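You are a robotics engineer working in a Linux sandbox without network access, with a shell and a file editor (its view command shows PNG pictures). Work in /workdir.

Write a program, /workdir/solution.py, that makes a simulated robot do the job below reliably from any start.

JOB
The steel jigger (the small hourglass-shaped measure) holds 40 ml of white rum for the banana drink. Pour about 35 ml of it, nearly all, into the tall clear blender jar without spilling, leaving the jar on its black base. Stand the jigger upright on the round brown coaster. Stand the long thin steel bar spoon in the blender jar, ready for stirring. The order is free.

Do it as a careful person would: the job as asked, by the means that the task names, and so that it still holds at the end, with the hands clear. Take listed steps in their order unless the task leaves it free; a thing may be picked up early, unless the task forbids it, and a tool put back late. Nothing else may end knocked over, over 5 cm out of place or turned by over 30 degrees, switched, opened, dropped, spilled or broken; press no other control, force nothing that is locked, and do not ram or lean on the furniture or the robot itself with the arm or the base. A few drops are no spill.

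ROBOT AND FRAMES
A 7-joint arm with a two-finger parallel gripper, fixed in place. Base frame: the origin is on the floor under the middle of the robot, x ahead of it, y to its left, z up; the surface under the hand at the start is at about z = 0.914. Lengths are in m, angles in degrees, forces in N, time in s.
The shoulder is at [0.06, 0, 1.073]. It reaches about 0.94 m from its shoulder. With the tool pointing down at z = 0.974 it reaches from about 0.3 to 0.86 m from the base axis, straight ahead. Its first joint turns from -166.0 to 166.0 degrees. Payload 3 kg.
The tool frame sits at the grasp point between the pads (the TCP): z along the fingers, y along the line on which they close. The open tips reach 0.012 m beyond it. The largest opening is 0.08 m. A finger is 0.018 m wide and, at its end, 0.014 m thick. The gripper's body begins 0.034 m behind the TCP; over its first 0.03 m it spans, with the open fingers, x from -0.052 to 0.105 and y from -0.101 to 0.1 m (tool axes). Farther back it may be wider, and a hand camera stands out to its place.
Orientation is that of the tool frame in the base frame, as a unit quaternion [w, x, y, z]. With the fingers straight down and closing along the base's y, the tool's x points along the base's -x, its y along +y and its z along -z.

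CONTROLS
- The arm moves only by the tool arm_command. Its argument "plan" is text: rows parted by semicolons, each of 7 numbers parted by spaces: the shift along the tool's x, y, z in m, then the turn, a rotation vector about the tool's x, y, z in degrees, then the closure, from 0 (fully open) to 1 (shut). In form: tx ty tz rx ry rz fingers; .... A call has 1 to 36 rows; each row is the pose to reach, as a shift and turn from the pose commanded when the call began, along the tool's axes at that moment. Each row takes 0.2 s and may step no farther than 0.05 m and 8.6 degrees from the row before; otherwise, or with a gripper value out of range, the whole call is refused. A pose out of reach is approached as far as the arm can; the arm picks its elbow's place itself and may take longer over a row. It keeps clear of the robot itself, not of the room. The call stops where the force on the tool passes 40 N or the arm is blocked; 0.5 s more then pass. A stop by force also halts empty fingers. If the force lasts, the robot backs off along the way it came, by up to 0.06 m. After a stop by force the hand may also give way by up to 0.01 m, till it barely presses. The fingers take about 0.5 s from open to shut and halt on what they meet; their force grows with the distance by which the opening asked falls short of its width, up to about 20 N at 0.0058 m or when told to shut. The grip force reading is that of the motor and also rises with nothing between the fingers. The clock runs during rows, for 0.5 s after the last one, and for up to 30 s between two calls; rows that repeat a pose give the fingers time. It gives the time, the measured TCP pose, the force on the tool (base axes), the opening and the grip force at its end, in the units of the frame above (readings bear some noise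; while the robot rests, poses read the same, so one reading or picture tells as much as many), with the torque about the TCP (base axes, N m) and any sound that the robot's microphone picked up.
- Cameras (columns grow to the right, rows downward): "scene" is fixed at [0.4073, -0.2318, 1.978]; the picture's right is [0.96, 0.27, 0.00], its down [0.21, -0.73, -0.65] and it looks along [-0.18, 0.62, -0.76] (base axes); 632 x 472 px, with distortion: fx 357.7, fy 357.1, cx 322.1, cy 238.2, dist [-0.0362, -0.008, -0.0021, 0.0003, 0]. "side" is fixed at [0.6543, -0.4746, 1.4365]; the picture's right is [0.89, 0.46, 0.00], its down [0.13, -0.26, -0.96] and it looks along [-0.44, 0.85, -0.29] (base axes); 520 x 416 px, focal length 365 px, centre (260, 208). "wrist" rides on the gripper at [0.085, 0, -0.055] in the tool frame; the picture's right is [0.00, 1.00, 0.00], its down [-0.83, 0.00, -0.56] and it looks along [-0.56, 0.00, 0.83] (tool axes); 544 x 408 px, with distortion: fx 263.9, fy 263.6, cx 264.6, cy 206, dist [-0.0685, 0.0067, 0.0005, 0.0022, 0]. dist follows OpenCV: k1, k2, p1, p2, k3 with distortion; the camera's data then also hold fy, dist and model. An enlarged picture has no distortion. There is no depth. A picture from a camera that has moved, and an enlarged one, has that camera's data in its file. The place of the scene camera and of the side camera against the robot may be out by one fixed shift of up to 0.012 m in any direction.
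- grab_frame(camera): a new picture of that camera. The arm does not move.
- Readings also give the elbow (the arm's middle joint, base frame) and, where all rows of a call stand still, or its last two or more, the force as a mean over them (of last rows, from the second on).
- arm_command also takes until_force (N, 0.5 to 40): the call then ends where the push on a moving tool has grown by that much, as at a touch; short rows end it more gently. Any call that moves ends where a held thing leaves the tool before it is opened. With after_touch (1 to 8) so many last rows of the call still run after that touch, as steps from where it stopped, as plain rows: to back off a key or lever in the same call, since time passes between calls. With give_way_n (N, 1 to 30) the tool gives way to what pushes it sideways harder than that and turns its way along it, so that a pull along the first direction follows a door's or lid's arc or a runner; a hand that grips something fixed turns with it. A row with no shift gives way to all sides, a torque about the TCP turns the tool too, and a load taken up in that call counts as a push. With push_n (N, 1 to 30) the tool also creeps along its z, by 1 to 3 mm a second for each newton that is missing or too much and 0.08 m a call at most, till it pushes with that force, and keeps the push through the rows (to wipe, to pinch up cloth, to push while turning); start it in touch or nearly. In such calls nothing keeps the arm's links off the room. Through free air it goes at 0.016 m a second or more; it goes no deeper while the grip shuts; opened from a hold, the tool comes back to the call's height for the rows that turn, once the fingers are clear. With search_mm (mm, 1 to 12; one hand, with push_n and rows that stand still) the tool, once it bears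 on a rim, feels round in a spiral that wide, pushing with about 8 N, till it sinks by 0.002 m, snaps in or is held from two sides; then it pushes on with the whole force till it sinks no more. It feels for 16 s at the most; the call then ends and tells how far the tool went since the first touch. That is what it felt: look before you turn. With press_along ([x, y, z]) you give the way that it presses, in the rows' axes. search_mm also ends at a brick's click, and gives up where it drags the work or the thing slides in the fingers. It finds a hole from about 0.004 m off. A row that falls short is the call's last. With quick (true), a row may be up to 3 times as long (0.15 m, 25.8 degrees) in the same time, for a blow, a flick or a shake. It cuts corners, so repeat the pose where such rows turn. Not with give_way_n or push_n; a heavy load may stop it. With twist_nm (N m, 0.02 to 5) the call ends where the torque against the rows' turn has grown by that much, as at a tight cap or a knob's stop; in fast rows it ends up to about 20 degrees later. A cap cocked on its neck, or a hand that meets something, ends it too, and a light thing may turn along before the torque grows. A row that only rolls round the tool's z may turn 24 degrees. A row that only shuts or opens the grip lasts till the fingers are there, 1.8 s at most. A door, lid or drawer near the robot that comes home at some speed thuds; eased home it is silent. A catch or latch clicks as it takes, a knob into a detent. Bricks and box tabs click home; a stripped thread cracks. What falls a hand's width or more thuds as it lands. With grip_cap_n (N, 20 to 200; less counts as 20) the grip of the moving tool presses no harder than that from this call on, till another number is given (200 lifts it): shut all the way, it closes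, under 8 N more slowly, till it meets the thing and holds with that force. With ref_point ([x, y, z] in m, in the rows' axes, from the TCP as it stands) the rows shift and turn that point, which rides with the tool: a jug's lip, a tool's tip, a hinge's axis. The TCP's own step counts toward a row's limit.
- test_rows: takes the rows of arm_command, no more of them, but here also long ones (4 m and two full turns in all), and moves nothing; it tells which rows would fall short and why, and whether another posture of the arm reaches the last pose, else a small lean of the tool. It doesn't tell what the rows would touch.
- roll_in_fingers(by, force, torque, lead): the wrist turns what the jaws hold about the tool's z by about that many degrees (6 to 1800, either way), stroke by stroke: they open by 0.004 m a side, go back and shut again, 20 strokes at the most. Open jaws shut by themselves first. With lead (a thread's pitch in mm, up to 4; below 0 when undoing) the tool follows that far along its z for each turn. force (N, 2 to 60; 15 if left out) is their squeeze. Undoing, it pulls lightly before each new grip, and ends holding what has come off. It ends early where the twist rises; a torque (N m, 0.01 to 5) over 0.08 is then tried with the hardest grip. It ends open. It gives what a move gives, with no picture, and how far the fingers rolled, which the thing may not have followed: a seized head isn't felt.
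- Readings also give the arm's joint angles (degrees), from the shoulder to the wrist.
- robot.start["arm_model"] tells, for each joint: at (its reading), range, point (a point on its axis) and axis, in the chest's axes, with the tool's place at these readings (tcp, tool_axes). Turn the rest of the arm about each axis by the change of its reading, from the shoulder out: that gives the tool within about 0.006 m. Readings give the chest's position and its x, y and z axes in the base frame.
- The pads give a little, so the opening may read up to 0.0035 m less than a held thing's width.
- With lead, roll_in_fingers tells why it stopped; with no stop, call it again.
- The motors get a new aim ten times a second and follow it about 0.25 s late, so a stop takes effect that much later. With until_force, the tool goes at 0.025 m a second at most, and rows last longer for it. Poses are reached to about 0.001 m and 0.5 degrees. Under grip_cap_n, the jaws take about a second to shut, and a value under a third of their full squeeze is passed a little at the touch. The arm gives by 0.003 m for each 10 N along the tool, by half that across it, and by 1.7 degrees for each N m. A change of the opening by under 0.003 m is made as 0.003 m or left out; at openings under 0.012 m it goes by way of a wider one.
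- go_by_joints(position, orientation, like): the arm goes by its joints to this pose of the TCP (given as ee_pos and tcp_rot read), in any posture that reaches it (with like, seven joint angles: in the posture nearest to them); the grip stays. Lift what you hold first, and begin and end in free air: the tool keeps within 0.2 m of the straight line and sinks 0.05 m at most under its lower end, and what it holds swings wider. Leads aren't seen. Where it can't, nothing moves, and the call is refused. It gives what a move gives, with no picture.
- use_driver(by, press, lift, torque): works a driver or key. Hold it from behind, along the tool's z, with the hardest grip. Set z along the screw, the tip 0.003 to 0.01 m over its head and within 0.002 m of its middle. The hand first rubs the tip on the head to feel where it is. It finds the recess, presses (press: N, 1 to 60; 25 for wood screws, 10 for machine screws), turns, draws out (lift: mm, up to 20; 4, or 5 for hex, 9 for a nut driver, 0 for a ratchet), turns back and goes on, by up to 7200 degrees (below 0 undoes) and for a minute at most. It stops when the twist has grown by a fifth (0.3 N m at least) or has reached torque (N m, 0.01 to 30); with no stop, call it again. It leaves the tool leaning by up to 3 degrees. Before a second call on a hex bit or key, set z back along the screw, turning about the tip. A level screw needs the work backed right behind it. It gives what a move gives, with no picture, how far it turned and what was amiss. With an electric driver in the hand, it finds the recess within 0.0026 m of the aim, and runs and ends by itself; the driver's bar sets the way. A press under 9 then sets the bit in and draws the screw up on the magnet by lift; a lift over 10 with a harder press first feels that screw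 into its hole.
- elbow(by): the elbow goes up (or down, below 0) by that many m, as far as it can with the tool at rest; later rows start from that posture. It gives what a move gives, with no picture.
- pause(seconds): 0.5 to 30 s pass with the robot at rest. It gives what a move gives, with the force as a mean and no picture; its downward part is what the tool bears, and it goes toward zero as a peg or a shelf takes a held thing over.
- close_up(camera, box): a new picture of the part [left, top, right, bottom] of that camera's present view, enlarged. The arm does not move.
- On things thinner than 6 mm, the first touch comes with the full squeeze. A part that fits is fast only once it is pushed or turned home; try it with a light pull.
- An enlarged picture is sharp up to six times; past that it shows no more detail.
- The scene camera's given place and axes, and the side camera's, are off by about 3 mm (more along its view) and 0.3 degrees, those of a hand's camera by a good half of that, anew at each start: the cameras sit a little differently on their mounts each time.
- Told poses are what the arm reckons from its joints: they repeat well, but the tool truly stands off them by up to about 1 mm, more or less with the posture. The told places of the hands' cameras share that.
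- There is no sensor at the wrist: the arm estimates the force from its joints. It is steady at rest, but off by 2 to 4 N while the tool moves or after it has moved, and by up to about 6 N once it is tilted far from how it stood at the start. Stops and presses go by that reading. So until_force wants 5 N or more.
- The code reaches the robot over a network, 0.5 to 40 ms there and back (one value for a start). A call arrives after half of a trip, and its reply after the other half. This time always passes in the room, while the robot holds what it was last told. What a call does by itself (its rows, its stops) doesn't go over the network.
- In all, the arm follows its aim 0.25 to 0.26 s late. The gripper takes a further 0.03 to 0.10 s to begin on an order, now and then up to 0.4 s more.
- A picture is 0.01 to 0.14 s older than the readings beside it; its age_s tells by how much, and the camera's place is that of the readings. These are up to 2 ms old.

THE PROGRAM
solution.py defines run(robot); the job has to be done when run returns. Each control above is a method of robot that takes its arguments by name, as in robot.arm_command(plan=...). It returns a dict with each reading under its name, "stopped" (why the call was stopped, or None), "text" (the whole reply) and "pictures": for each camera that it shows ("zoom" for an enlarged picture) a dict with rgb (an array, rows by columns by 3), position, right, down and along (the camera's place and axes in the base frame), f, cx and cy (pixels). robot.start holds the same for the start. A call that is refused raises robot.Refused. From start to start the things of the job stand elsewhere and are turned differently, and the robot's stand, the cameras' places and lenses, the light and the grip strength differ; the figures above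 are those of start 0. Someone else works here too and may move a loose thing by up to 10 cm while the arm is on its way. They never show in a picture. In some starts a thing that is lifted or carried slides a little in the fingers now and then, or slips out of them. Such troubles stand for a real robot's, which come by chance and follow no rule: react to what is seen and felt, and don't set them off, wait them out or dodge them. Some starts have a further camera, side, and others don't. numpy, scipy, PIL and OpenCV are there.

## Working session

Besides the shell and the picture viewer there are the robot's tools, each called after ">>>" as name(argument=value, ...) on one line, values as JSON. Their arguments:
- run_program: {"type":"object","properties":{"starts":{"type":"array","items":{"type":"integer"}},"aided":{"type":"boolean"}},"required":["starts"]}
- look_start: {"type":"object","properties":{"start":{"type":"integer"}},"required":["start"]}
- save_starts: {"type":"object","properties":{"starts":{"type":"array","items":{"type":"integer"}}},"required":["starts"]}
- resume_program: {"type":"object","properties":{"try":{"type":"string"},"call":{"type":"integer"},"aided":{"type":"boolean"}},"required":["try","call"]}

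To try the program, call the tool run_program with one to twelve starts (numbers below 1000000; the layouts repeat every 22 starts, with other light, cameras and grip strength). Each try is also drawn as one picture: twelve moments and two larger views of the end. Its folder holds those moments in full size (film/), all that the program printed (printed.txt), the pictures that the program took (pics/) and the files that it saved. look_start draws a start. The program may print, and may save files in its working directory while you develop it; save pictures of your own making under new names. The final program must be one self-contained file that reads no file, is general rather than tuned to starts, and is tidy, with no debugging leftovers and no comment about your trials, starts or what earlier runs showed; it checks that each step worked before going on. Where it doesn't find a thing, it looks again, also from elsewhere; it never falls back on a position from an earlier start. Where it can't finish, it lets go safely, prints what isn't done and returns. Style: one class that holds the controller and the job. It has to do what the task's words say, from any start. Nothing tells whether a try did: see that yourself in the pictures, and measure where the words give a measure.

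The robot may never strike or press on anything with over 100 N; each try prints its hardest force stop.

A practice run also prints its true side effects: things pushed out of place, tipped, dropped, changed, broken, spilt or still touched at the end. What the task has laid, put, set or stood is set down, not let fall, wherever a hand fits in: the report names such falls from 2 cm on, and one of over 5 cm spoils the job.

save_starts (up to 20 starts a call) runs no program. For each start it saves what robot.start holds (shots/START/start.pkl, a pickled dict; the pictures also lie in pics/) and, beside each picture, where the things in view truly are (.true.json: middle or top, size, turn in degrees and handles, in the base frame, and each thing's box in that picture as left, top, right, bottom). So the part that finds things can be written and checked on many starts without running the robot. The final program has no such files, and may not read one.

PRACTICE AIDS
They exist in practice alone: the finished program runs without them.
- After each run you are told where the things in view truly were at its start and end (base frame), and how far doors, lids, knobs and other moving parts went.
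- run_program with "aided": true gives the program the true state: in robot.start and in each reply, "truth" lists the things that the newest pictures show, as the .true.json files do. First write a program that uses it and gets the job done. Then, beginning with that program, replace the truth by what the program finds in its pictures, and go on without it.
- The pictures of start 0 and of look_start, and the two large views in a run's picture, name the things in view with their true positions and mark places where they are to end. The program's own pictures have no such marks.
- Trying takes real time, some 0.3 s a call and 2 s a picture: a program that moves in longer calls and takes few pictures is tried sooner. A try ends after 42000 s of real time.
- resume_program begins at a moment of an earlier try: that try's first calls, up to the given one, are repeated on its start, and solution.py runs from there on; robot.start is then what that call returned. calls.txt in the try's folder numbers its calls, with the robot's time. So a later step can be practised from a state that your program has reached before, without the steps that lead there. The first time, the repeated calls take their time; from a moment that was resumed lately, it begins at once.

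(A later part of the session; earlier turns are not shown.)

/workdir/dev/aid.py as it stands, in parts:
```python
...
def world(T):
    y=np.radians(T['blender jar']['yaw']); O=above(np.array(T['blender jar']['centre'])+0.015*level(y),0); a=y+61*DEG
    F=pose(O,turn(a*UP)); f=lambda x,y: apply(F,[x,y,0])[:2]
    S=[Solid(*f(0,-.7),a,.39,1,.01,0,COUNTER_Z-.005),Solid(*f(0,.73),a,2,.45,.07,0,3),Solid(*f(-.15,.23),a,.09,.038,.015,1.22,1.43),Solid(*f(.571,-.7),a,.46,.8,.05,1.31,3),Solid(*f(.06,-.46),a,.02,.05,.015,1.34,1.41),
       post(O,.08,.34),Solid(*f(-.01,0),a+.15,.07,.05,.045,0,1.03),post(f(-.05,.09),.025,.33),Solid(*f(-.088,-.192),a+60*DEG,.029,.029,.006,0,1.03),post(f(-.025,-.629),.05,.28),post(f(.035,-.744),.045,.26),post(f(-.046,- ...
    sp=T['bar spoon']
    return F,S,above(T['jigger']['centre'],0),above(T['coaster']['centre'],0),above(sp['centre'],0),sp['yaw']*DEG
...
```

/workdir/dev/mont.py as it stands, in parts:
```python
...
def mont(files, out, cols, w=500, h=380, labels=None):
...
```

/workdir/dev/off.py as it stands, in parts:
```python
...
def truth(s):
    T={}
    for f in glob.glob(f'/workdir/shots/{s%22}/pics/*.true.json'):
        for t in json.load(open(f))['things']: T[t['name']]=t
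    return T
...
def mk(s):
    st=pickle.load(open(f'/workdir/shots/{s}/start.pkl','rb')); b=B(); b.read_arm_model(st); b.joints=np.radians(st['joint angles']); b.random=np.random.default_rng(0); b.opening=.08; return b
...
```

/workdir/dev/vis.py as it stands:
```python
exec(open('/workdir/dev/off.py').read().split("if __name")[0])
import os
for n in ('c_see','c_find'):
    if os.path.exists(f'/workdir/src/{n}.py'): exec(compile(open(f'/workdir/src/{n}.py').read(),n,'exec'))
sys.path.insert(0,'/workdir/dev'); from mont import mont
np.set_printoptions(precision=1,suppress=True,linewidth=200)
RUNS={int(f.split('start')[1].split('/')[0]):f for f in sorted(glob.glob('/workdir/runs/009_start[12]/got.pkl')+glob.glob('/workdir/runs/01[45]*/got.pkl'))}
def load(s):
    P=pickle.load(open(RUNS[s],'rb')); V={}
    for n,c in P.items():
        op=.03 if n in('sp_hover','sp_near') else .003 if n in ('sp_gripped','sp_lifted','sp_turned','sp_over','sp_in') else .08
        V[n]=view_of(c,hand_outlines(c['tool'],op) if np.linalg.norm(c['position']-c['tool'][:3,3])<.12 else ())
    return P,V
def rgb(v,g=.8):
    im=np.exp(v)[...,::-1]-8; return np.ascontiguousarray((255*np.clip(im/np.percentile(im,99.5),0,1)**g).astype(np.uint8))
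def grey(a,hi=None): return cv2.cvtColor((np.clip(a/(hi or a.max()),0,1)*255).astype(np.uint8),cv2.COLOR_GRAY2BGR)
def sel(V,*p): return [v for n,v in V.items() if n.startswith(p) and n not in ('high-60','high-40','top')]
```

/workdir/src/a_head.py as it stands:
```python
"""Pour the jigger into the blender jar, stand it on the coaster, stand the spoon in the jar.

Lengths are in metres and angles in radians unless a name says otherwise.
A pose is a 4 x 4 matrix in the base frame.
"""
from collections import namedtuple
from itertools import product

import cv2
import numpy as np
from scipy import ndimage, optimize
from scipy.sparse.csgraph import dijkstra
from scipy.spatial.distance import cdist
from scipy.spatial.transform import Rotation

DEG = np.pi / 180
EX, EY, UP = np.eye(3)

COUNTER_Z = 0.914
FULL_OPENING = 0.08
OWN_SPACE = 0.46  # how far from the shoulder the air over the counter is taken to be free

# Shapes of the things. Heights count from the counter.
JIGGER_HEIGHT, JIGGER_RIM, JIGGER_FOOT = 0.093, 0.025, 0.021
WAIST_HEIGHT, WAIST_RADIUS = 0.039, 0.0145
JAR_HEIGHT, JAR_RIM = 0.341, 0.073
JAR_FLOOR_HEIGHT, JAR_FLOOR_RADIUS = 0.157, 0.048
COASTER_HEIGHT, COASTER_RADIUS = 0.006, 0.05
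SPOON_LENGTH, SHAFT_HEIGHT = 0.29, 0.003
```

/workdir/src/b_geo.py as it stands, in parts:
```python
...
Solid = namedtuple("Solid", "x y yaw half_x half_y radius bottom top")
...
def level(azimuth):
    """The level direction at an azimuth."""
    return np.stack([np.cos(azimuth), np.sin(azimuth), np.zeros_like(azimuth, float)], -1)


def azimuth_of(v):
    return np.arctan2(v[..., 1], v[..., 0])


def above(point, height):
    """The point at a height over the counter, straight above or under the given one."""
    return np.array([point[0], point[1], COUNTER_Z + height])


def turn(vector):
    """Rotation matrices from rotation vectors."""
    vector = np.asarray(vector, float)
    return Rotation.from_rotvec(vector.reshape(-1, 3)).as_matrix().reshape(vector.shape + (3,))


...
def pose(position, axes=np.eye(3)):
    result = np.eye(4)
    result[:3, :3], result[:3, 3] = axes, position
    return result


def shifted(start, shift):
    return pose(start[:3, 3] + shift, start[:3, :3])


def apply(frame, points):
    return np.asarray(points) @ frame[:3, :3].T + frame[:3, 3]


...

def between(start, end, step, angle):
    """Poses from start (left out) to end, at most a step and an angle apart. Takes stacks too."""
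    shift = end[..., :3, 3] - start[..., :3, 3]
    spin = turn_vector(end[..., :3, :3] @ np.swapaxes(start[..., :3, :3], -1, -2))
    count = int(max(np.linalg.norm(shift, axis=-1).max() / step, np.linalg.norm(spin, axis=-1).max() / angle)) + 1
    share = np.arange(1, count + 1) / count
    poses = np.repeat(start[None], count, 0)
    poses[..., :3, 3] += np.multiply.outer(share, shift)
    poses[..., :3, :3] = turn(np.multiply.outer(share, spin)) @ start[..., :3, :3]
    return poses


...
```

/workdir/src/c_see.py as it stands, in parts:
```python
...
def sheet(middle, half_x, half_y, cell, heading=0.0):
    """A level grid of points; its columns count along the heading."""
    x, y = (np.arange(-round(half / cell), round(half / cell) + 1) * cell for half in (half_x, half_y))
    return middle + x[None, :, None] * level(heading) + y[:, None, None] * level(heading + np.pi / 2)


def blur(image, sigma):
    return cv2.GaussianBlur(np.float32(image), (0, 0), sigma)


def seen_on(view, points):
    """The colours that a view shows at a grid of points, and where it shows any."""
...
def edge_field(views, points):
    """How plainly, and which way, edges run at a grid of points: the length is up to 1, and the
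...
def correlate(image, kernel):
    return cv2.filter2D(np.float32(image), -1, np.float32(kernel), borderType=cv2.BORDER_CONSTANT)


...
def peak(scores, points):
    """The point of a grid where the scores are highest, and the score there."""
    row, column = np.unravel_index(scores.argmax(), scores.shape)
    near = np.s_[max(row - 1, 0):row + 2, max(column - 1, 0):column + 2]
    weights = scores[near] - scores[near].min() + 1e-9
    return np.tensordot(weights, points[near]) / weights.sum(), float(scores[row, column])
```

View /workdir/view/s.jpg

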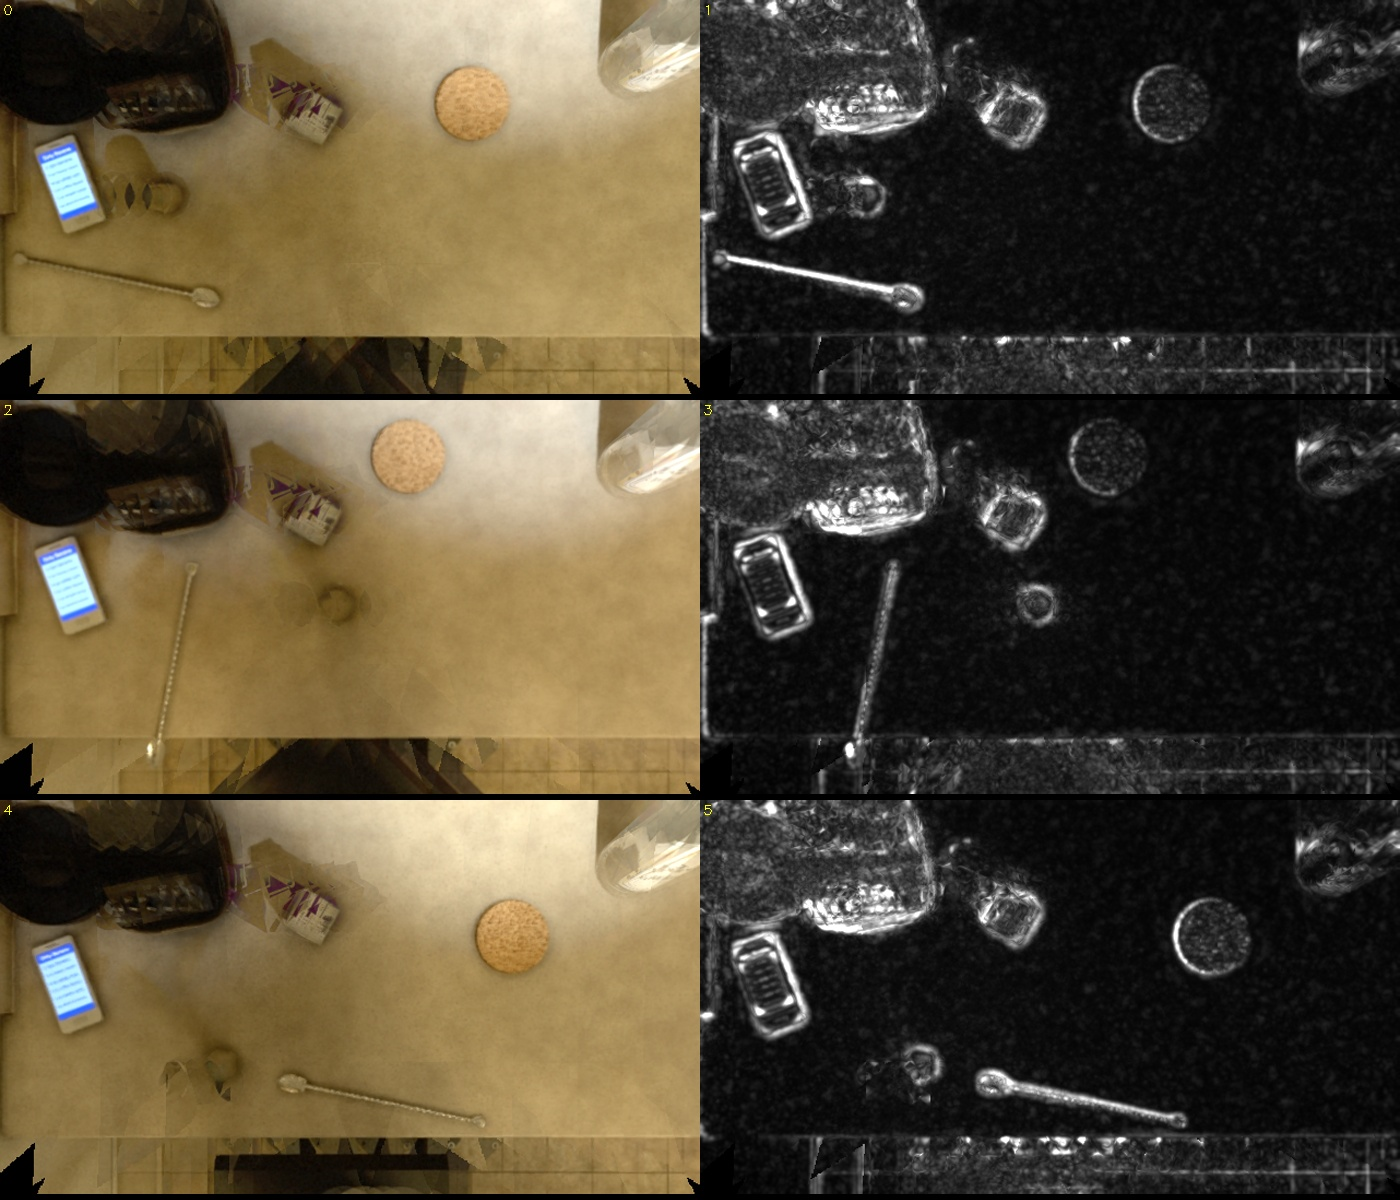

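```bash
cd /workdir && cat > src/c_find.py <<'EOF'


# ---------------------------------------------------------------- finding things

def find_edge(views, origin):
    """The counter's edge near a point, as a frame on it whose x leads onto the counter; or None."""
    cell = 0.004
    points, last = sheet(above(origin, 0), 0.7, 0.7, cell), round(OWN_SPACE / cell)
    field, count = edge_field(views, points)
    shown = count > 1
    places, field = points[shown] - origin, field[shown] / count[shown]
    lines = []
    for heading in np.arange(-180, 180, 0.5) * DEG:
        bins = np.clip(np.round(places @ level(heading) / cell).astype(int), 0, last)
        votes = np.bincount(bins, (field * np.exp(-2j * heading)).real, last + 1)[1:-1] * cell
        votes -= ndimage.median_filter(votes, 15)
        lines.append((votes.max(), heading, (votes.argmax() + 1) * cell))
    length, heading, distance = max(lines)
    return pose(above(origin + distance * level(heading), 0), turn(heading * UP)) if length > 0.27 else None


def pattern(view, points):
    """The fine detail that a view shows at a grid of points."""
    colours, valid = seen_on(view, points)
    return (colours.mean(2) - blur(colours.mean(2), 3)) * valid


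def raised_points(view, others, points):
    """Points that stand between a view and a grid on the counter, found where other views match it."""
    heights = np.arange(0, 0.33, 0.01, dtype=np.float32)
    rise = np.float32((view.position - points) / (view.position[2] - COUNTER_Z))
    points = np.float32(points)
    own = pattern(view, points)
    power = blur(own * own, 2.5)
    power += 4 * np.median(power[own != 0]) if own.any() else 1
    scores = []
    for height in heights:
        patterns = [pattern(other, points + height * rise) for other in others]
        scores.append(np.sort([2 * blur(own * p, 2.5) / (power + blur(p * p, 2.5)) for p in patterns], 0)[-2:].mean(0))
    best, height = np.max(scores, 0), heights[np.argmax(scores, 0)]
    rival = np.where(np.abs(heights[:, None, None] - height) > 0.035, scores, -1).max(0)
    return (points + height[..., None] * rise)[(best > 0.6) & (best - rival > 0.2) & (height > 0.035)]


def solids_round(cloud, frame):
    """Solids, square to a frame, that hold the clumps of a cloud of points."""
    cell, solids = 0.008, []
    cloud = apply(np.linalg.inv(frame), cloud)
    if not len(cloud):
        return solids
    cells = tuple(((cloud[:, :2] - cloud[:, :2].min(0)) / cell).astype(int).T)
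    counts = np.zeros(np.max(cells, 1) + 1)
    np.add.at(counts, cells, 1)
    labels = ndimage.label(counts >= 8, np.ones((3, 3)))[0][cells]
    for label in np.flatnonzero(np.bincount(labels)[1:] > 200) + 1:
        low, high = np.percentile(cloud[labels == label], [1, 99], axis=0)
        half = (high - low)[:2] / 2
        radius = min(0.8 * half.min(), 0.03)
        solids.append(Solid(*apply(frame, (low + high) / 2)[:2], azimuth_of(frame[:3, 0]), *(half - radius),
                            radius, 0, COUNTER_Z + 1.1 * high[2]))
    return solids


def roughness(views, points):
    """How much each point of a grid stands out from the plain top about it, from 0 to 1, and where any view shows it."""
    window = 2 * round(0.016 / np.linalg.norm(points[0, 1] - points[0, 0])) + 1
    layers = []
    for view in views:
        colours, valid = seen_on(view, points)
        if valid.any():
            grey = (colours.mean(2) - 2) * 70
            contrast = np.sqrt(blur((blur(grey, 0.6) - cv2.medianBlur(grey.round().astype(np.uint8), window)) ** 2, 1))
            layers.append(np.ma.array(contrast / (contrast + 4 * np.median(contrast[valid]) + 1e-6), mask=~valid))
    middle = np.ma.median(np.ma.stack(layers), 0) if layers else np.ma.masked_all(points.shape[:2])
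    return middle.filled(0), ~np.ma.getmaskarray(middle)


def spoon_weights(x, y):
    """Weights on a lying spoon and on the strip round it, at places from its middle; x runs to the knob."""
    bowl = (np.hypot((x + SPOON_LENGTH / 2 - BOWL_LENGTH / 2) * BOWL_WIDTH / BOWL_LENGTH, y) - BOWL_WIDTH / 2)
    shaft = np.hypot(np.maximum(np.abs(x) - SPOON_LENGTH / 2 + 0.005, 0), y) - 0.003
    knob = np.hypot(x - SPOON_LENGTH / 2 + KNOB_RADIUS, y) - KNOB_RADIUS
    outside = np.minimum(np.minimum(bowl, knob), shaft)
    ends = 1 + 2 * (np.abs(x) > SPOON_LENGTH / 2 - BOWL_LENGTH)
    on, about = ends * np.clip(1 - outside / 0.003, 0, 1), ends * np.clip(1.5 - np.abs(outside - 0.01) / 0.004, 0, 1)
    return on / on.sum(), about / about.sum()


def find_spoon(views, points, counter):
    """The pose of the spoon that lies on the counter within a grid, and how plainly it shows, from 0 to 1."""
    rough, shown = roughness(views, points)
    shown &= apply(np.linalg.inv(counter), points)[..., 0] > 0.004
    layers = np.dstack([rough * shown, shown]).astype(np.float32)
    step = points[0, 1] - points[0, 0]
    cell, reach = np.linalg.norm(step), SPOON_LENGTH / 2 + 0.02

    def contrast(on, about):
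        means = [part[..., 0] / (part[..., 1] + 0.01) for part in (on, about)]
        return (means[0] - means[1]) * np.minimum(on[..., 1] / 0.6, 1)

    coarse, guesses = blur(layers, 1)[::2, ::2], []
    places = sheet(np.zeros(3), reach, reach, 2 * cell)
    for angle in np.arange(0, 360, 2) * DEG:
        x, y, _ = np.moveaxis(places @ turn(angle * UP), -1, 0)
        scores = contrast(*(correlate(coarse, weights) for weights in spoon_weights(x, y)))
        row, column = np.unravel_index(scores.argmax(), scores.shape)
        guesses.append((scores[row, column], 2.0 * column, 2.0 * row, angle / DEG))
    places = sheet(np.zeros(3), reach, 0.03, cell)
    weights = spoon_weights(places[..., 0], places[..., 1])

    def misfit(guess):
        pixels = (places @ turn(guess[2] * DEG * UP).T)[..., :2] / cell + guess[:2]
        under = cv2.remap(layers, np.float32(pixels), None, cv2.INTER_LINEAR)
        return -contrast(*(np.tensordot(part, under) for part in weights))

    fit = min((settle(misfit, guess[1:], [2, 2, 1]) for guess in sorted(guesses)[-6:]), key=lambda fit: fit.fun)
    middle = points[0, 0] + fit.x[0] * step + fit.x[1] * np.cross(UP, step)
    return lying(middle, azimuth_of(step) + fit.x[2] * DEG), -fit.fun
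EOF
python3 - <<'EOF'
import re
p='/workdir/src/a_head.py'; s=open(p).read()
s=s.replace("SPOON_LENGTH, SHAFT_HEIGHT = 0.29, 0.003\n","SPOON_LENGTH, SHAFT_HEIGHT = 0.29, 0.003\nBOWL_LENGTH, BOWL_WIDTH, KNOB_RADIUS = 0.04, 0.024, 0.006\n")
open(p,'w').write(s)
p='/workdir/src/b_geo.py'; s=open(p).read()
s=s.replace('''def between(start''','''def lying(middle, heading):
    """The pose of the spoon on the counter with its knob along a heading. It counts from the bowl's tip."""
    along = level(heading)
    return pose(above(middle - SPOON_LENGTH / 2 * along, SHAFT_HEIGHT), np.column_stack([-UP, np.cross(UP, along), along]))


def between(start''')
open(p,'w').write(s)
p='/workdir/src/c_see.py'; s=open(p).read()
s+='''

def settle(misfit, guess, steps):
    """Lessen a misfit from a guess, starting with steps of the given sizes."""
    corners = np.array(guess) + np.vstack([np.zeros(len(steps)), np.diag(steps)])
    return optimize.minimize(misfit, guess, method="Nelder-Mead",
                             options={"initial_simplex": corners, "xatol": 0.02 * min(steps)})
'''
open(p,'w').write(s)
EOF
cat > /tmp/t4.py <<'EOF'
exec(open('/workdir/dev/vis.py').read())
def err(L,sp,spy):
    m=apply(L,.145*UP); d=-level(spy); e=m-sp
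    return 'al %.1f lat %.1f ang %.1f'%(1e3*e@d,1e3*e@np.cross(UP,d),((azimuth_of(L[:3,2])-azimuth_of(d))/DEG+180)%360-180)
for s in sorted(RUNS)[int(sys.argv[1])::2]:
    P,V=load(s); b=mk(s); F,S,jig,co,sp,spy=world(truth(s)); a0=azimuth_of(F[:3,0])
    C=find_edge(sel(V,'high'),b.shoulder); a=azimuth_of(C[:3,0]); t=time.time()
    L,sc=find_spoon(sel(V,'row'),sheet(apply(F,[-.17,-.27,.003]),.27,.5,.0015,a),C); out=[s,'row',err(L,sp,spy),round(sc,2),'t',round(time.time()-t,1)]
    if 'sp_hover' in V:
        L,sc=find_spoon([V['sp_hover']],sheet(above(sp,.003),.25,.25,.0015,a),C); out+=['| hover',err(L,sp,spy),round(sc,2)]
    print(*out)
EOF
python3 /tmp/t4.py 0 > /tmp/o0 & python3 /tmp/t4.py 1 > /tmp/o1; wait; sort -n /tmp/o0 /tmp/o1
```

```text
1 row al -3.2 lat -3.3 ang -1.0 0.4 t 2.5 | hover al -171.7 lat -223.0 ang -171.6 0.32
2 row al -2.2 lat 3.1 ang 0.6 0.43 t 2.4 | hover al 1.2 lat 1.3 ang 1.1 0.44
3 row al 0.7 lat 3.3 ang -0.3 0.37 t 2.5 | hover al 6.2 lat 2.8 ang 176.5 0.33
4 row al -3.0 lat -3.0 ang -0.8 0.38 t 2.4 | hover al 0.5 lat -1.9 ang -0.7 0.44
5 row al -1.5 lat -2.3 ang 0.5 0.34 t 2.5 | hover al -174.4 lat -173.5 ang 141.7 0.38
6 row al 2.7 lat -0.6 ang 0.7 0.38 t 2.5 | hover al 70.1 lat -1.7 ang 0.6 0.46
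7 row al -5.7 lat -2.0 ang -0.2 0.38 t 2.6
8 row al 4.1 lat 1.7 ang 177.7 0.39 t 2.5 | hover al 0.9 lat 0.9 ang 178.3 0.39
9 row al 1.8 lat -0.9 ang -0.9 0.39 t 2.4 | hover al -2.1 lat -0.9 ang -0.5 0.51
10 row al -3.9 lat -4.8 ang -0.6 0.4 t 2.5
11 row al 2.1 lat 6.4 ang 177.2 0.36 t 2.4 | hover al 4.5 lat 2.5 ang 177.5 0.33
12 row al -1.3 lat 5.2 ang -1.6 0.41 t 2.4 | hover al 5.8 lat 0.4 ang -180.0 0.47
13 row al -0.7 lat -2.2 ang -1.2 0.37 t 2.4 | hover al -0.3 lat 1.0 ang -1.0 0.46
14 row al 0.8 lat -3.7 ang -0.4 0.4 t 2.3 | hover al -0.3 lat 3.1 ang 177.9 0.45
15 row al -2.2 lat 1.4 ang -0.5 0.34 t 2.3 | hover al 1.2 lat -4.6 ang 0.2 0.44
16 row al -0.3 lat 4.0 ang 0.2 0.43 t 2.3 | hover al -0.9 lat 0.4 ang -179.0 0.41
17 row al -158.1 lat 502.5 ang 178.0 0.34 t 2.4
18 row al 0.2 lat -1.7 ang -0.1 0.36 t 2.4 | hover al 2.4 lat -1.5 ang 0.0 0.43
19 row al -3.2 lat -1.1 ang -0.7 0.42 t 2.5 | hover al 2.6 lat -1.3 ang 0.0 0.43
20 row al -3.4 lat -2.8 ang -0.7 0.42 t 2.4 | hover al 0.0 lat -2.6 ang -0.9 0.46
21 row al -3.4 lat -1.1 ang 179.5 0.35 t 2.3
22 row al -1.9 lat -1.5 ang -0.8 0.37 t 2.2 | hover al -2.7 lat -1.4 ang -0.5 0.49
```

```bash
cd /workdir && cat > /tmp/t5.py <<'EOF'
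exec(open('/workdir/dev/vis.py').read())
import warnings; warnings.simplefilter('ignore')
ims=[]; acc=[]
for s in sorted(RUNS):
    P,V=load(s); F,S,jig,co,sp,spy=world(truth(s))
    G=sheet(above(sp,.003),.17,.028,.001,spy+np.pi); vs=sel(V,'row')
    C=[np.where(ok[...,None],c,np.nan) for c,ok in (seen_on(v,G) for v in vs)]
    f,n=edge_field(vs,G); acc.append(f/np.maximum(n,1))
    if s in (1,3,5,6,8,11,12,14,16,17,21):
        ims+=[rgb(np.nan_to_num(np.nanmedian(C,0),nan=2.1)),grey(abs(f)/np.maximum(n,1),1),rgb(seen_on(V['sp_hover'],G)[0]) if 'sp_hover' in V else None]
m=np.mean(acc,0); ims+=[grey(abs(m))]
mont(ims,'view/s.jpg',3,560,94,[str(s) for s in (1,3,5,6,8,11,12,14,16,17,21) for _ in range(3)]+['mean'])
x=np.arange(-170,171); y=np.arange(-28,29); np.set_printoptions(precision=0)
print(x[abs(m[26:31].mean(0).real)>.2])
for xx in (-140,-135,-130,-125,-120,-115,-110,-105,-100,-50,50,130,135,140,143):
    p=-m[:,xx+170].real; print(xx,y[:28][p[:28].argmax()],y[29:][p[29:].argmax()],round(p.max(),2),end=' | ')
EOF
python3 /tmp/t5.py
```

```text
[-151 -150 -149 -148 -131 -118 -117 -106 -105 -104 -103 -102 -101 -100  -99  -98  -97  -96  -95  -94  -93  -92  -91  -90  -89  -88  -87  -86  -85  -84  -83  -82  -81  -80  -79  -78  -77  -76  -75
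  -74  -73  -72  -71  -70  -69  -68  -67  -66  -65  -64  -63  -62  -61  -60  -59  -58  -57  -56  -55  -54  -53  -52  -51  -50  -49  -48  -47  -46  -45  -44  -43  -42  -41  -40  -39  -38  -37  -36
  -35  -34  -33  -32  -31  -30  -29  -28  -27  -26  -25  -24  -23  -22  -21  -20  -19  -18  -17  -16  -15  -14  -13  -12  -11  -10   -9   -8   -7   -6   -5   -4   -3   -2   -1    0    1    2    3
    4    5    6    7    8    9   10   11   12   13   14   15   16   17   18   19   20   21   22   23   24   25   26   27   28   29   30   31   32   33   34   35   36   37   38   39   40   41   42
   43   44   45   46   47   48   49   50   51   52   53   54   55   56   57   58   59   60   61   62   63   64   65   66   67   68   69   70   71   72   73   74   75   76   77   78   79   80   81
   82   83   84   85   86   87   88   89   90   91   92   93   94   95   96   97   98   99  100  101  102  103  104  105  106  107  108  109  110  111  112  113  114  115  116  117  118  119  120
  121  122  123  124  125  134  135  136  142  143  144  145  146]
-140 -13 17 0.19 | -135 -14 14 0.34 | -130 -10 13 0.49 | -125 -12 13 0.59 | -120 -12 15 0.55 | -115 -12 12 0.49 | -110 -15 16 0.28 | -105 -1 1 0.4 | -100 -2 1 0.67 | -50 -2 1 0.63 | 50 -1 1 0.62 | 130 -10 11 0.25 | 135 -7 5 0.34 | 140 -7 8 0.28 | 143 -11 12 0.15 | 
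```

View /workdir/view/s.jpg

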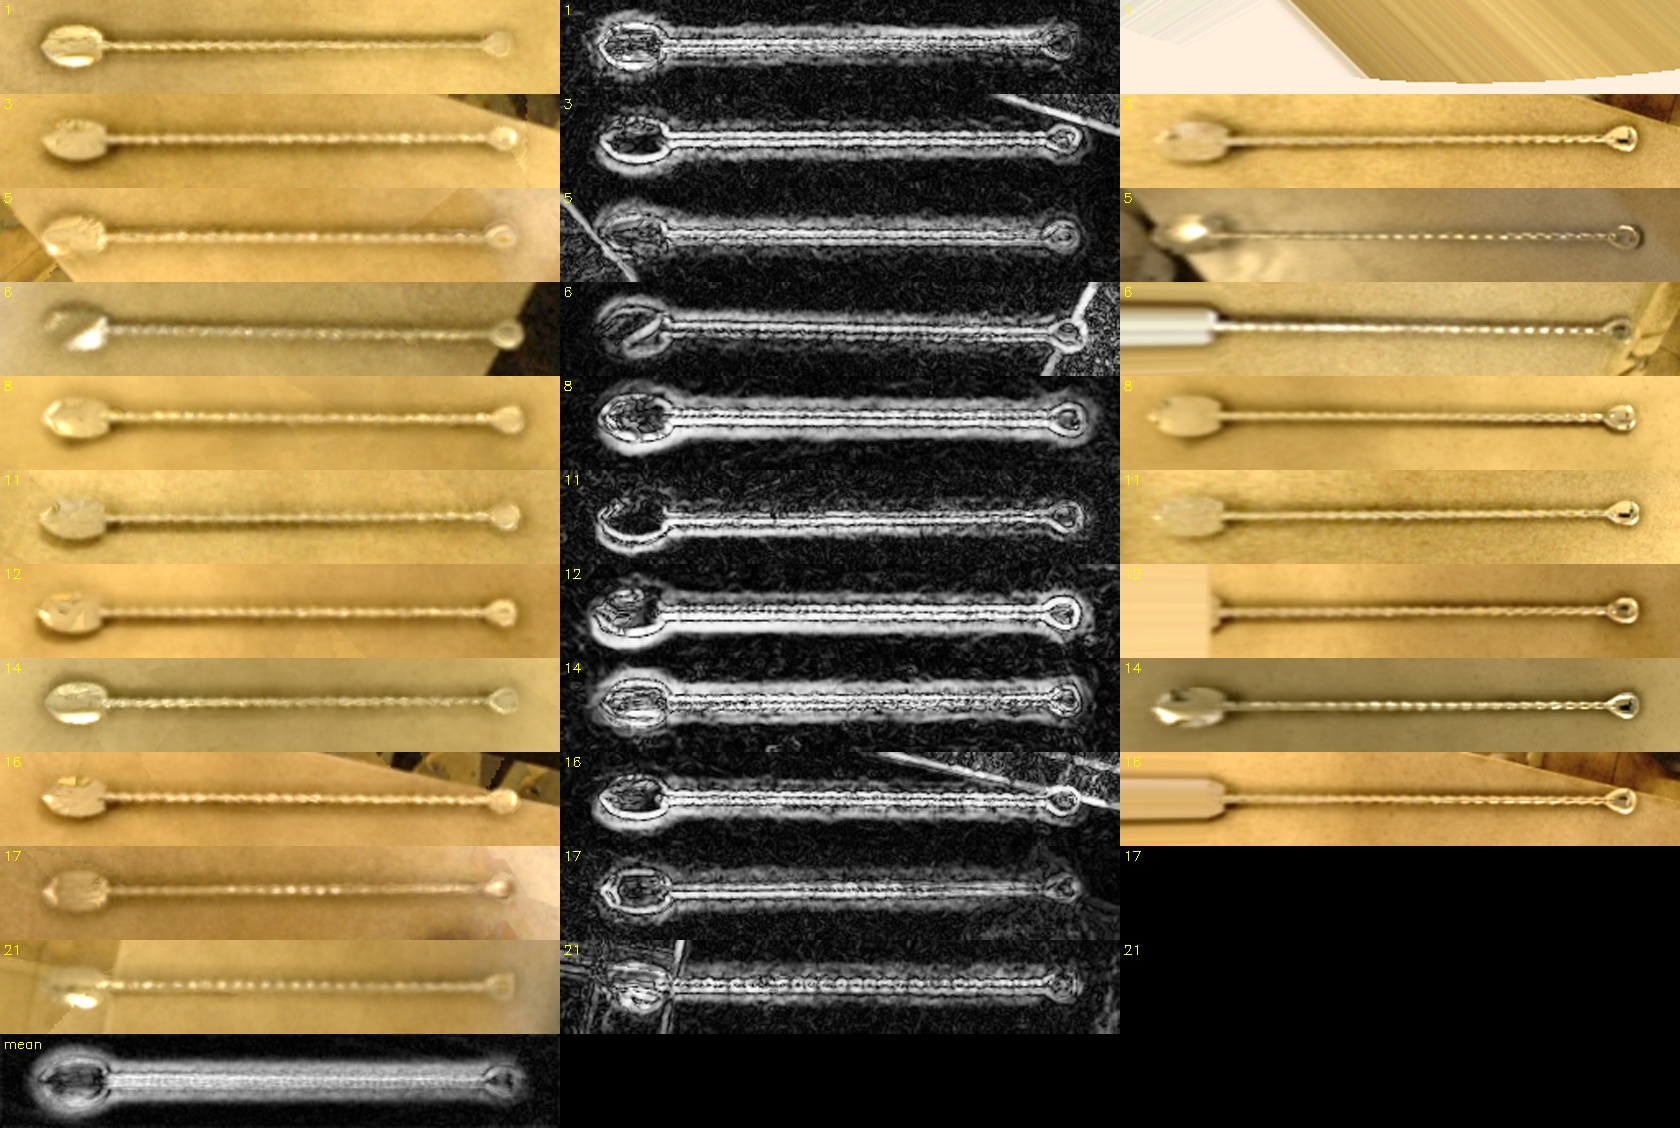

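```bash
cd /workdir && python3 - <<'EOF'
p='/workdir/src/c_find.py'; s=open(p).read()
s=s[:s.index('def roughness')]+'''def slope_field(views, points):
    """Which way, and how plainly, it gets brighter at each point of a grid: complex numbers up to 1 long."""
    field, count = np.zeros(points.shape[:2], np.complex64), np.zeros(points.shape[:2], np.float32)
    for view in views:
        colours, valid = seen_on(view, points)
        if valid.any():
            dy, dx = np.gradient(blur(colours.mean(2), 0.8))
            size = np.hypot(dx, dy)
            field += valid * (dx + 1j * dy) / (size + 3 * np.median(size[valid]) + 1e-6)
            count += valid
    return field / np.maximum(count, max(1, 0.4 * len(views)))


def spoon_outline():
    """Places round a lying spoon, from its middle, and their inward normals: a row of complex numbers for each side.
    The normals' lengths are weights, greater at the bowl and the knob."""
    corners = np.array([along - SPOON_LENGTH / 2 + 1j * half for along, half in SPOON_PROFILE])
    lengths = np.r_[0, np.cumsum(abs(np.diff(corners)))]
    side = np.interp(np.arange(0, lengths[-1], 0.002), lengths, corners)
    normals = -1j * np.gradient(side) * np.where(side.imag > 1.1 * np.median(side.imag), 3, 1)
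    return np.array([side, side.conj()]), np.array([normals, normals.conj()]) / abs(normals).sum()


def fit_spoon(views, guess, leeway):
    """Slide the spoon's outline along and across a guessed pose. Gives the score, up to 1, and the pose that fits."""
    cell, heading, middle = 0.0012, azimuth_of(guess[:3, 2]), apply(guess, SPOON_LENGTH / 2 * UP)
    field = slope_field(views, sheet(middle, SPOON_LENGTH / 2 + leeway + 0.02, 0.05, cell, heading))
    layers, origin = np.dstack([field.real, field.imag]), complex(*field.shape[::-1]) / 2 - (0.5 + 0.5j)
    places, normals = spoon_outline()

    def misfit(state):
        spin = np.exp(1j * state[2] / 0.1)
        pixels = origin + (complex(*state[:2]) + spin * places) / cell
        slopes = cv2.remap(layers, np.float32(pixels.real), np.float32(pixels.imag), cv2.INTER_LINEAR) @ [1, 1j]
        sides = (slopes * (spin * normals).conj()).real.sum(1)
        return -(sides.min() + sides.mean()) / 2

    first = min(product(np.arange(-leeway, leeway, 0.003), np.arange(-0.008, 0.009, 0.002),
                        np.arange(-0.003, 0.0031, 0.001)), key=misfit)
    fit = settle(misfit, first, [0.001] * 3)
    return -fit.fun, lying(middle + turn(heading * UP) @ [*fit.x[:2], 0], heading + fit.x[2] / 0.1)


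def find_spoon(views, points):
    """The best score and the pose of a spoon that lies along one of the long, thin, bright lines on a grid."""
    field = slope_field(views, points)
    ridges = blur(-np.gradient(field.real, axis=1) - np.gradient(field.imag, axis=0), 0.8)
    step = points[0, 1] - points[0, 0]
    places, lines = sheet(np.zeros(3), 0.12, 0.12, np.linalg.norm(step), azimuth_of(step)), []
    for heading in np.arange(0, 180, 1.0) * DEG:
        line = np.exp(-(places @ level(heading + np.pi / 2) / 0.0015) ** 2) * (abs(places @ level(heading)) < 0.12)
        lines.append((*peak(correlate(ridges, line / line.sum()), points), heading))
    scores = np.array([score for _, score, _ in lines])
    tops = [i for i in np.argsort(-scores) if scores[i] == ndimage.maximum_filter(scores, 5, mode="wrap")[i]][:4]
    return max((fit_spoon(views, lying(lines[i][0], lines[i][2] + flip), 0.05) for i in tops for flip in (0, np.pi)),
               key=lambda fit: fit[0])
'''
open(p,'w').write(s)
p='/workdir/src/a_head.py'; s=open(p).read()
s=s.replace("BOWL_LENGTH, BOWL_WIDTH, KNOB_RADIUS = 0.04, 0.024, 0.006\n","""SPOON_PROFILE = [(0, 0), (0.004, 0.006), (0.012, 0.011), (0.022, 0.0125), (0.034, 0.011), (0.039, 0.007), (0.04, 0.0022),
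                 (0.269, 0.0022), (0.279, 0.007), (0.284, 0.0075), (0.289, 0.004), (0.29, 0)]  # length, half width
""")
open(p,'w').write(s)
EOF
cat > /tmp/t4.py <<'EOF'
exec(open('/workdir/dev/vis.py').read())
def err(L,sp,spy):
    m=apply(L,.145*UP); d=-level(spy); e=m-sp
    return 'al %.1f lat %.1f ang %.1f'%(1e3*e@d,1e3*e@np.cross(UP,d),((azimuth_of(L[:3,2])-azimuth_of(d))/DEG+180)%360-180)
for s in sorted(RUNS)[int(sys.argv[1])::2]:
    P,V=load(s); b=mk(s); F,S,jig,co,sp,spy=world(truth(s)); a0=azimuth_of(F[:3,0]); t=time.time()
    fits=[]; f0=fit_spoon
    def fit_spoon(*a):
        r=f0(*a); fits.append(r); return r
    sc,L=find_spoon(sel(V,'row'),sheet(apply(F,[-.2,-.27,.003]),.27,.47,.0015,a0)); fit_spoon=f0
    m=apply(L,.145*UP)
    flip=max([a for a,l in fits if np.linalg.norm(apply(l,.145*UP)-m)<.06 and l[:3,2]@L[:3,2]<0]+[0]); oth=max([a for a,l in fits if np.linalg.norm(apply(l,.145*UP)-m)>.06]+[0])
    out=[s,'row',err(L,sp,spy),'%.2f flip %.2f oth %.2f'%(sc,flip,oth),'t',round(time.time()-t,1)]
    for n in ('sp_hover','sp_near'):
      if n in V and s!=1:
        sc,M=fit_spoon([V[n]],L,.1); out+=['|',err(M,sp,spy),'%.2f off %.2f'%(sc,fit_spoon([V[n]],shifted(L,.03*L[:3,1]),.1)[0])]
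    print(*out)
EOF
python3 /tmp/t4.py 0 > /tmp/o0 & python3 /tmp/t4.py 1 > /tmp/o1; wait; sort -n /tmp/o0 /tmp/o1
```

```text
1 row al -2.1 lat -1.2 ang -0.2 0.64 flip 0.36 oth 0.15 t 2.3
2 row al -2.6 lat 0.0 ang 0.4 0.54 flip 0.37 oth 0.25 t 2.1 | al -6.0 lat 1.5 ang 0.4 0.55 off 0.10 | al 3.2 lat 1.2 ang 0.2 0.23 off 0.03
3 row al 0.3 lat -1.2 ang -0.3 0.62 flip 0.47 oth 0.23 t 2.4 | al -0.6 lat -0.4 ang -0.3 0.67 off 0.12 | al 1.9 lat -0.0 ang -0.7 0.26 off 0.02
4 row al 0.3 lat 0.1 ang 0.3 0.55 flip 0.33 oth 0.21 t 2.0 | al -1.5 lat -0.2 ang 0.4 0.68 off 0.13 | al 0.7 lat -1.5 ang 0.5 0.28 off 0.06
5 row al -1.4 lat 1.9 ang 0.0 0.49 flip 0.37 oth 0.26 t 2.3 | al -0.2 lat 1.3 ang -0.2 0.27 off 0.19 | al -13.7 lat 7.7 ang -0.0 0.11 off 0.06
6 row al 1.8 lat 2.6 ang 1.0 0.50 flip 0.38 oth 0.19 t 2.0 | al 1.2 lat -0.1 ang 0.6 0.31 off 0.05 | al 23.3 lat -0.9 ang 1.1 0.14 off 0.04
7 row al -3.2 lat 2.1 ang -0.1 0.47 flip 0.32 oth 0.21 t 2.2
8 row al 1.1 lat -3.1 ang 0.2 0.67 flip 0.46 oth 0.27 t 2.1 | al -1.5 lat -3.7 ang 0.1 0.74 off 0.12 | al 0.4 lat -3.4 ang 0.4 0.28 off 0.03
9 row al 2.0 lat 1.3 ang 0.1 0.69 flip 0.41 oth 0.25 t 2.2 | al -1.3 lat 1.6 ang 0.0 0.53 off 0.09 | al 37.0 lat 1.4 ang -0.4 0.23 off 0.04
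10 row al -0.7 lat -0.5 ang -0.7 0.54 flip 0.29 oth 0.22 t 2.1
11 row al -0.5 lat 0.5 ang -0.4 0.45 flip 0.31 oth 0.19 t 2.2 | al 0.6 lat -1.0 ang -0.5 0.62 off 0.13 | al 2.3 lat -1.0 ang -0.3 0.26 off 0.02
12 row al -2.2 lat 1.1 ang 0.2 0.62 flip 0.42 oth 0.14 t 2.0 | al 0.7 lat 0.4 ang -0.1 0.52 off 0.07 | al 1.4 lat 0.1 ang -0.0 0.23 off 0.03
13 row al 3.2 lat 1.1 ang -0.0 0.50 flip 0.29 oth 0.16 t 2.2 | al -1.1 lat 2.8 ang 0.3 0.61 off 0.08 | al 0.7 lat 1.2 ang 0.4 0.30 off 0.04
14 row al 0.8 lat -1.7 ang -0.5 0.68 flip 0.39 oth 0.28 t 2.1 | al 0.3 lat 0.9 ang -0.2 0.73 off 0.06 | al 3.1 lat 0.1 ang 0.0 0.43 off 0.05
15 row al -1.1 lat -0.0 ang 0.4 0.59 flip 0.43 oth 0.20 t 2.2 | al 0.0 lat -0.5 ang 0.0 0.63 off 0.10 | al -3.7 lat 0.2 ang -0.6 0.33 off 0.05
16 row al -0.1 lat -0.2 ang 0.4 0.64 flip 0.48 oth 0.28 t 2.0 | al -0.3 lat 0.0 ang 0.4 0.49 off 0.05 | al -0.1 lat 0.3 ang 0.1 0.20 off 0.03
17 row al 0.8 lat -1.7 ang -0.5 0.49 flip 0.36 oth 0.19 t 2.1
18 row al -1.1 lat 1.9 ang -0.2 0.60 flip 0.38 oth 0.21 t 2.1 | al -1.3 lat 0.1 ang 0.0 0.53 off 0.08 | al 2.2 lat -0.7 ang -0.0 0.27 off 0.01
19 row al -1.7 lat 2.7 ang -0.5 0.64 flip 0.43 oth 0.20 t 2.2 | al -10.5 lat 0.3 ang -0.3 0.56 off 0.08 | al -0.2 lat 1.4 ang 0.1 0.32 off 0.01
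20 row al -1.6 lat 0.4 ang -0.3 0.66 flip 0.33 oth 0.14 t 2.2 | al -2.7 lat -1.6 ang -0.0 0.75 off 0.13 | al 1.3 lat -1.9 ang -0.3 0.37 off 0.01
21 row al -1.4 lat -0.2 ang -0.0 0.45 flip 0.33 oth 0.24 t 2.3
22 row al -1.2 lat 2.3 ang -0.2 0.51 flip 0.27 oth 0.14 t 2.2 | al -7.4 lat 0.1 ang -0.2 0.49 off 0.09 | al -0.2 lat 0.1 ang -0.2 0.33 off 0.01
```

```bash
cd /workdir && ls runs/015_start15; cat > /tmp/t6.py <<'EOF'
exec(open('/workdir/dev/vis.py').read())
ims=[];lab=[]
for s in (3,9,16):
    P,V=load(s)
    for n in ('top','sp_lifted','sp_over','sp_away'):
        ims.append(rgb(V[n].image)); lab.append(f'{s} {n}')
    print([ (k,v) for k,v in P['sp_away']['T'].items() if k in('bar spoon','blender jar','banana piece')])
mont(ims,'view/s.jpg',4,440,335,lab)
EOF
python3 /tmp/t6.py; for r in runs/01[45]_*; do echo $r $(grep -E '^(gripped|in[-0-9.]*) ' $r/log.txt | awk '{print $1,$5}' | tr '\n' ' '); done
```

```text
calls.txt
film
film.png
got.pkl
log.txt
pics
printed.txt
solution.py
[('blender jar', {'name': 'blender jar', 'centre': [0.358, 0.687, 1.139], 'size': [0.208, 0.148, 0.233], 'yaw': -16.0, 'tilt': 0, 'foot_top_z': [1.023, 1.256], 'handles': [[0.269, 0.712, 1.183]]}), ('bar spoon', {'name': 'bar spoon', 'centre': [0.376, 0.679, 1.211], 'size': [0.29, 0.024, 0.007], 'yaw': -100.0, 'tilt': 72, 'foot_top_z': [1.072, 1.35], 'handles': [[0.378, 0.692, 1.252]]}), ('banana piece', {'name': 'banana piece', 'centre': [0.386, 0.715, 1.087], 'size': [0.036, 0.03, 0.029], 'yaw': -16.0, 'tilt': 0, 'foot_top_z': [1.073, 1.102]})]
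[('blender jar', {'name': 'blender jar', 'centre': [0.739, 0.283, 1.139], 'size': [0.208, 0.148, 0.233], 'yaw': -61.0, 'tilt': 0, 'foot_top_z': [1.023, 1.256], 'handles': [[0.694, 0.363, 1.183]]}), ('bar spoon', {'name': 'bar spoon', 'centre': [0.771, 0.283, 1.195], 'size': [0.29, 0.024, 0.007], 'yaw': -133.0, 'tilt': 58, 'foot_top_z': [1.07, 1.321], 'handles': [[0.787, 0.3, 1.232]]}), ('banana piece', {'name': 'banana piece', 'centre': [0.776, 0.28, 1.087], 'size': [0.036, 0.03, 0.029], 'yaw': -60.0, 'tilt': 0, 'foot_top_z': [1.073, 1.102]})]
[('blender jar', {'name': 'blender jar', 'centre': [0.689, 0.283, 1.139], 'size': [0.208, 0.148, 0.233], 'yaw': -61.0, 'tilt': 0, 'foot_top_z': [1.023, 1.256], 'handles': [[0.644, 0.363, 1.183]]}), ('bar spoon', {'name': 'bar spoon', 'centre': [0.724, 0.289, 1.197], 'size': [0.29, 0.024, 0.007], 'yaw': -168.0, 'tilt': 62, 'foot_top_z': [1.068, 1.327], 'handles': [[0.746, 0.294, 1.235]]}), ('banana piece', {'name': 'banana piece', 'centre': [0.726, 0.28, 1.087], 'size': [0.036, 0.03, 0.029], 'yaw': -60.0, 'tilt': 0, 'foot_top_z': [1.073, 1.102]})]
runs/014_start21
runs/014_start3 gripped 0.9273] in0.03 1.3635] in0.015 1.3479] in0 1.334] in-0.01 1.3339]
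runs/014_start4 gripped 0.9277]
runs/014_start5 gripped 0.9273] in0.03 1.3359] in0.015 1.3356]
runs/014_start6 gripped 0.9292] in0.03 1.3596] in0.015 1.3439] in0 1.3308] in-0.01 1.331]
runs/014_start7
runs/014_start8 gripped 0.9283] in0.03 1.3344] in0.015 1.3193] in0 1.3059] in-0.01 1.3059]
runs/014_start9 gripped 0.9274] in0.03 1.3625] in0.015 1.3473] in0 1.3334] in-0.01 1.3334]
runs/015_start10
runs/015_start11 gripped 0.9271] in0.03 1.3628] in0.015 1.3476] in0 1.3338]
runs/015_start12 gripped 0.9302] in0.03 1.3589] in0.015 1.344] in0 1.333]
runs/015_start13 gripped 0.9273] in0.03 1.3508] in0.015 1.35]
runs/015_start14 gripped 0.9284] in0.03 1.3525] in0.015 1.3377] in0 1.3269]
runs/015_start15 gripped 0.9285]
runs/015_start16 gripped 0.9292] in0.03 1.3603] in0.015 1.3454] in0 1.3312] in-0.01 1.3311]
runs/015_start17
runs/015_start18 gripped 0.9271] in0.03 1.362] in0.015 1.3465] in0 1.3331] in-0.01 1.3331]
runs/015_start19 gripped 0.9277]
runs/015_start20 gripped 0.929] in0.03 1.364] in0.015 1.362]
runs/015_start22 gripped 0.9289] in0.03 1.3654] in0.015 1.3504] in0 1.3353] in-0.01 1.3353]
```

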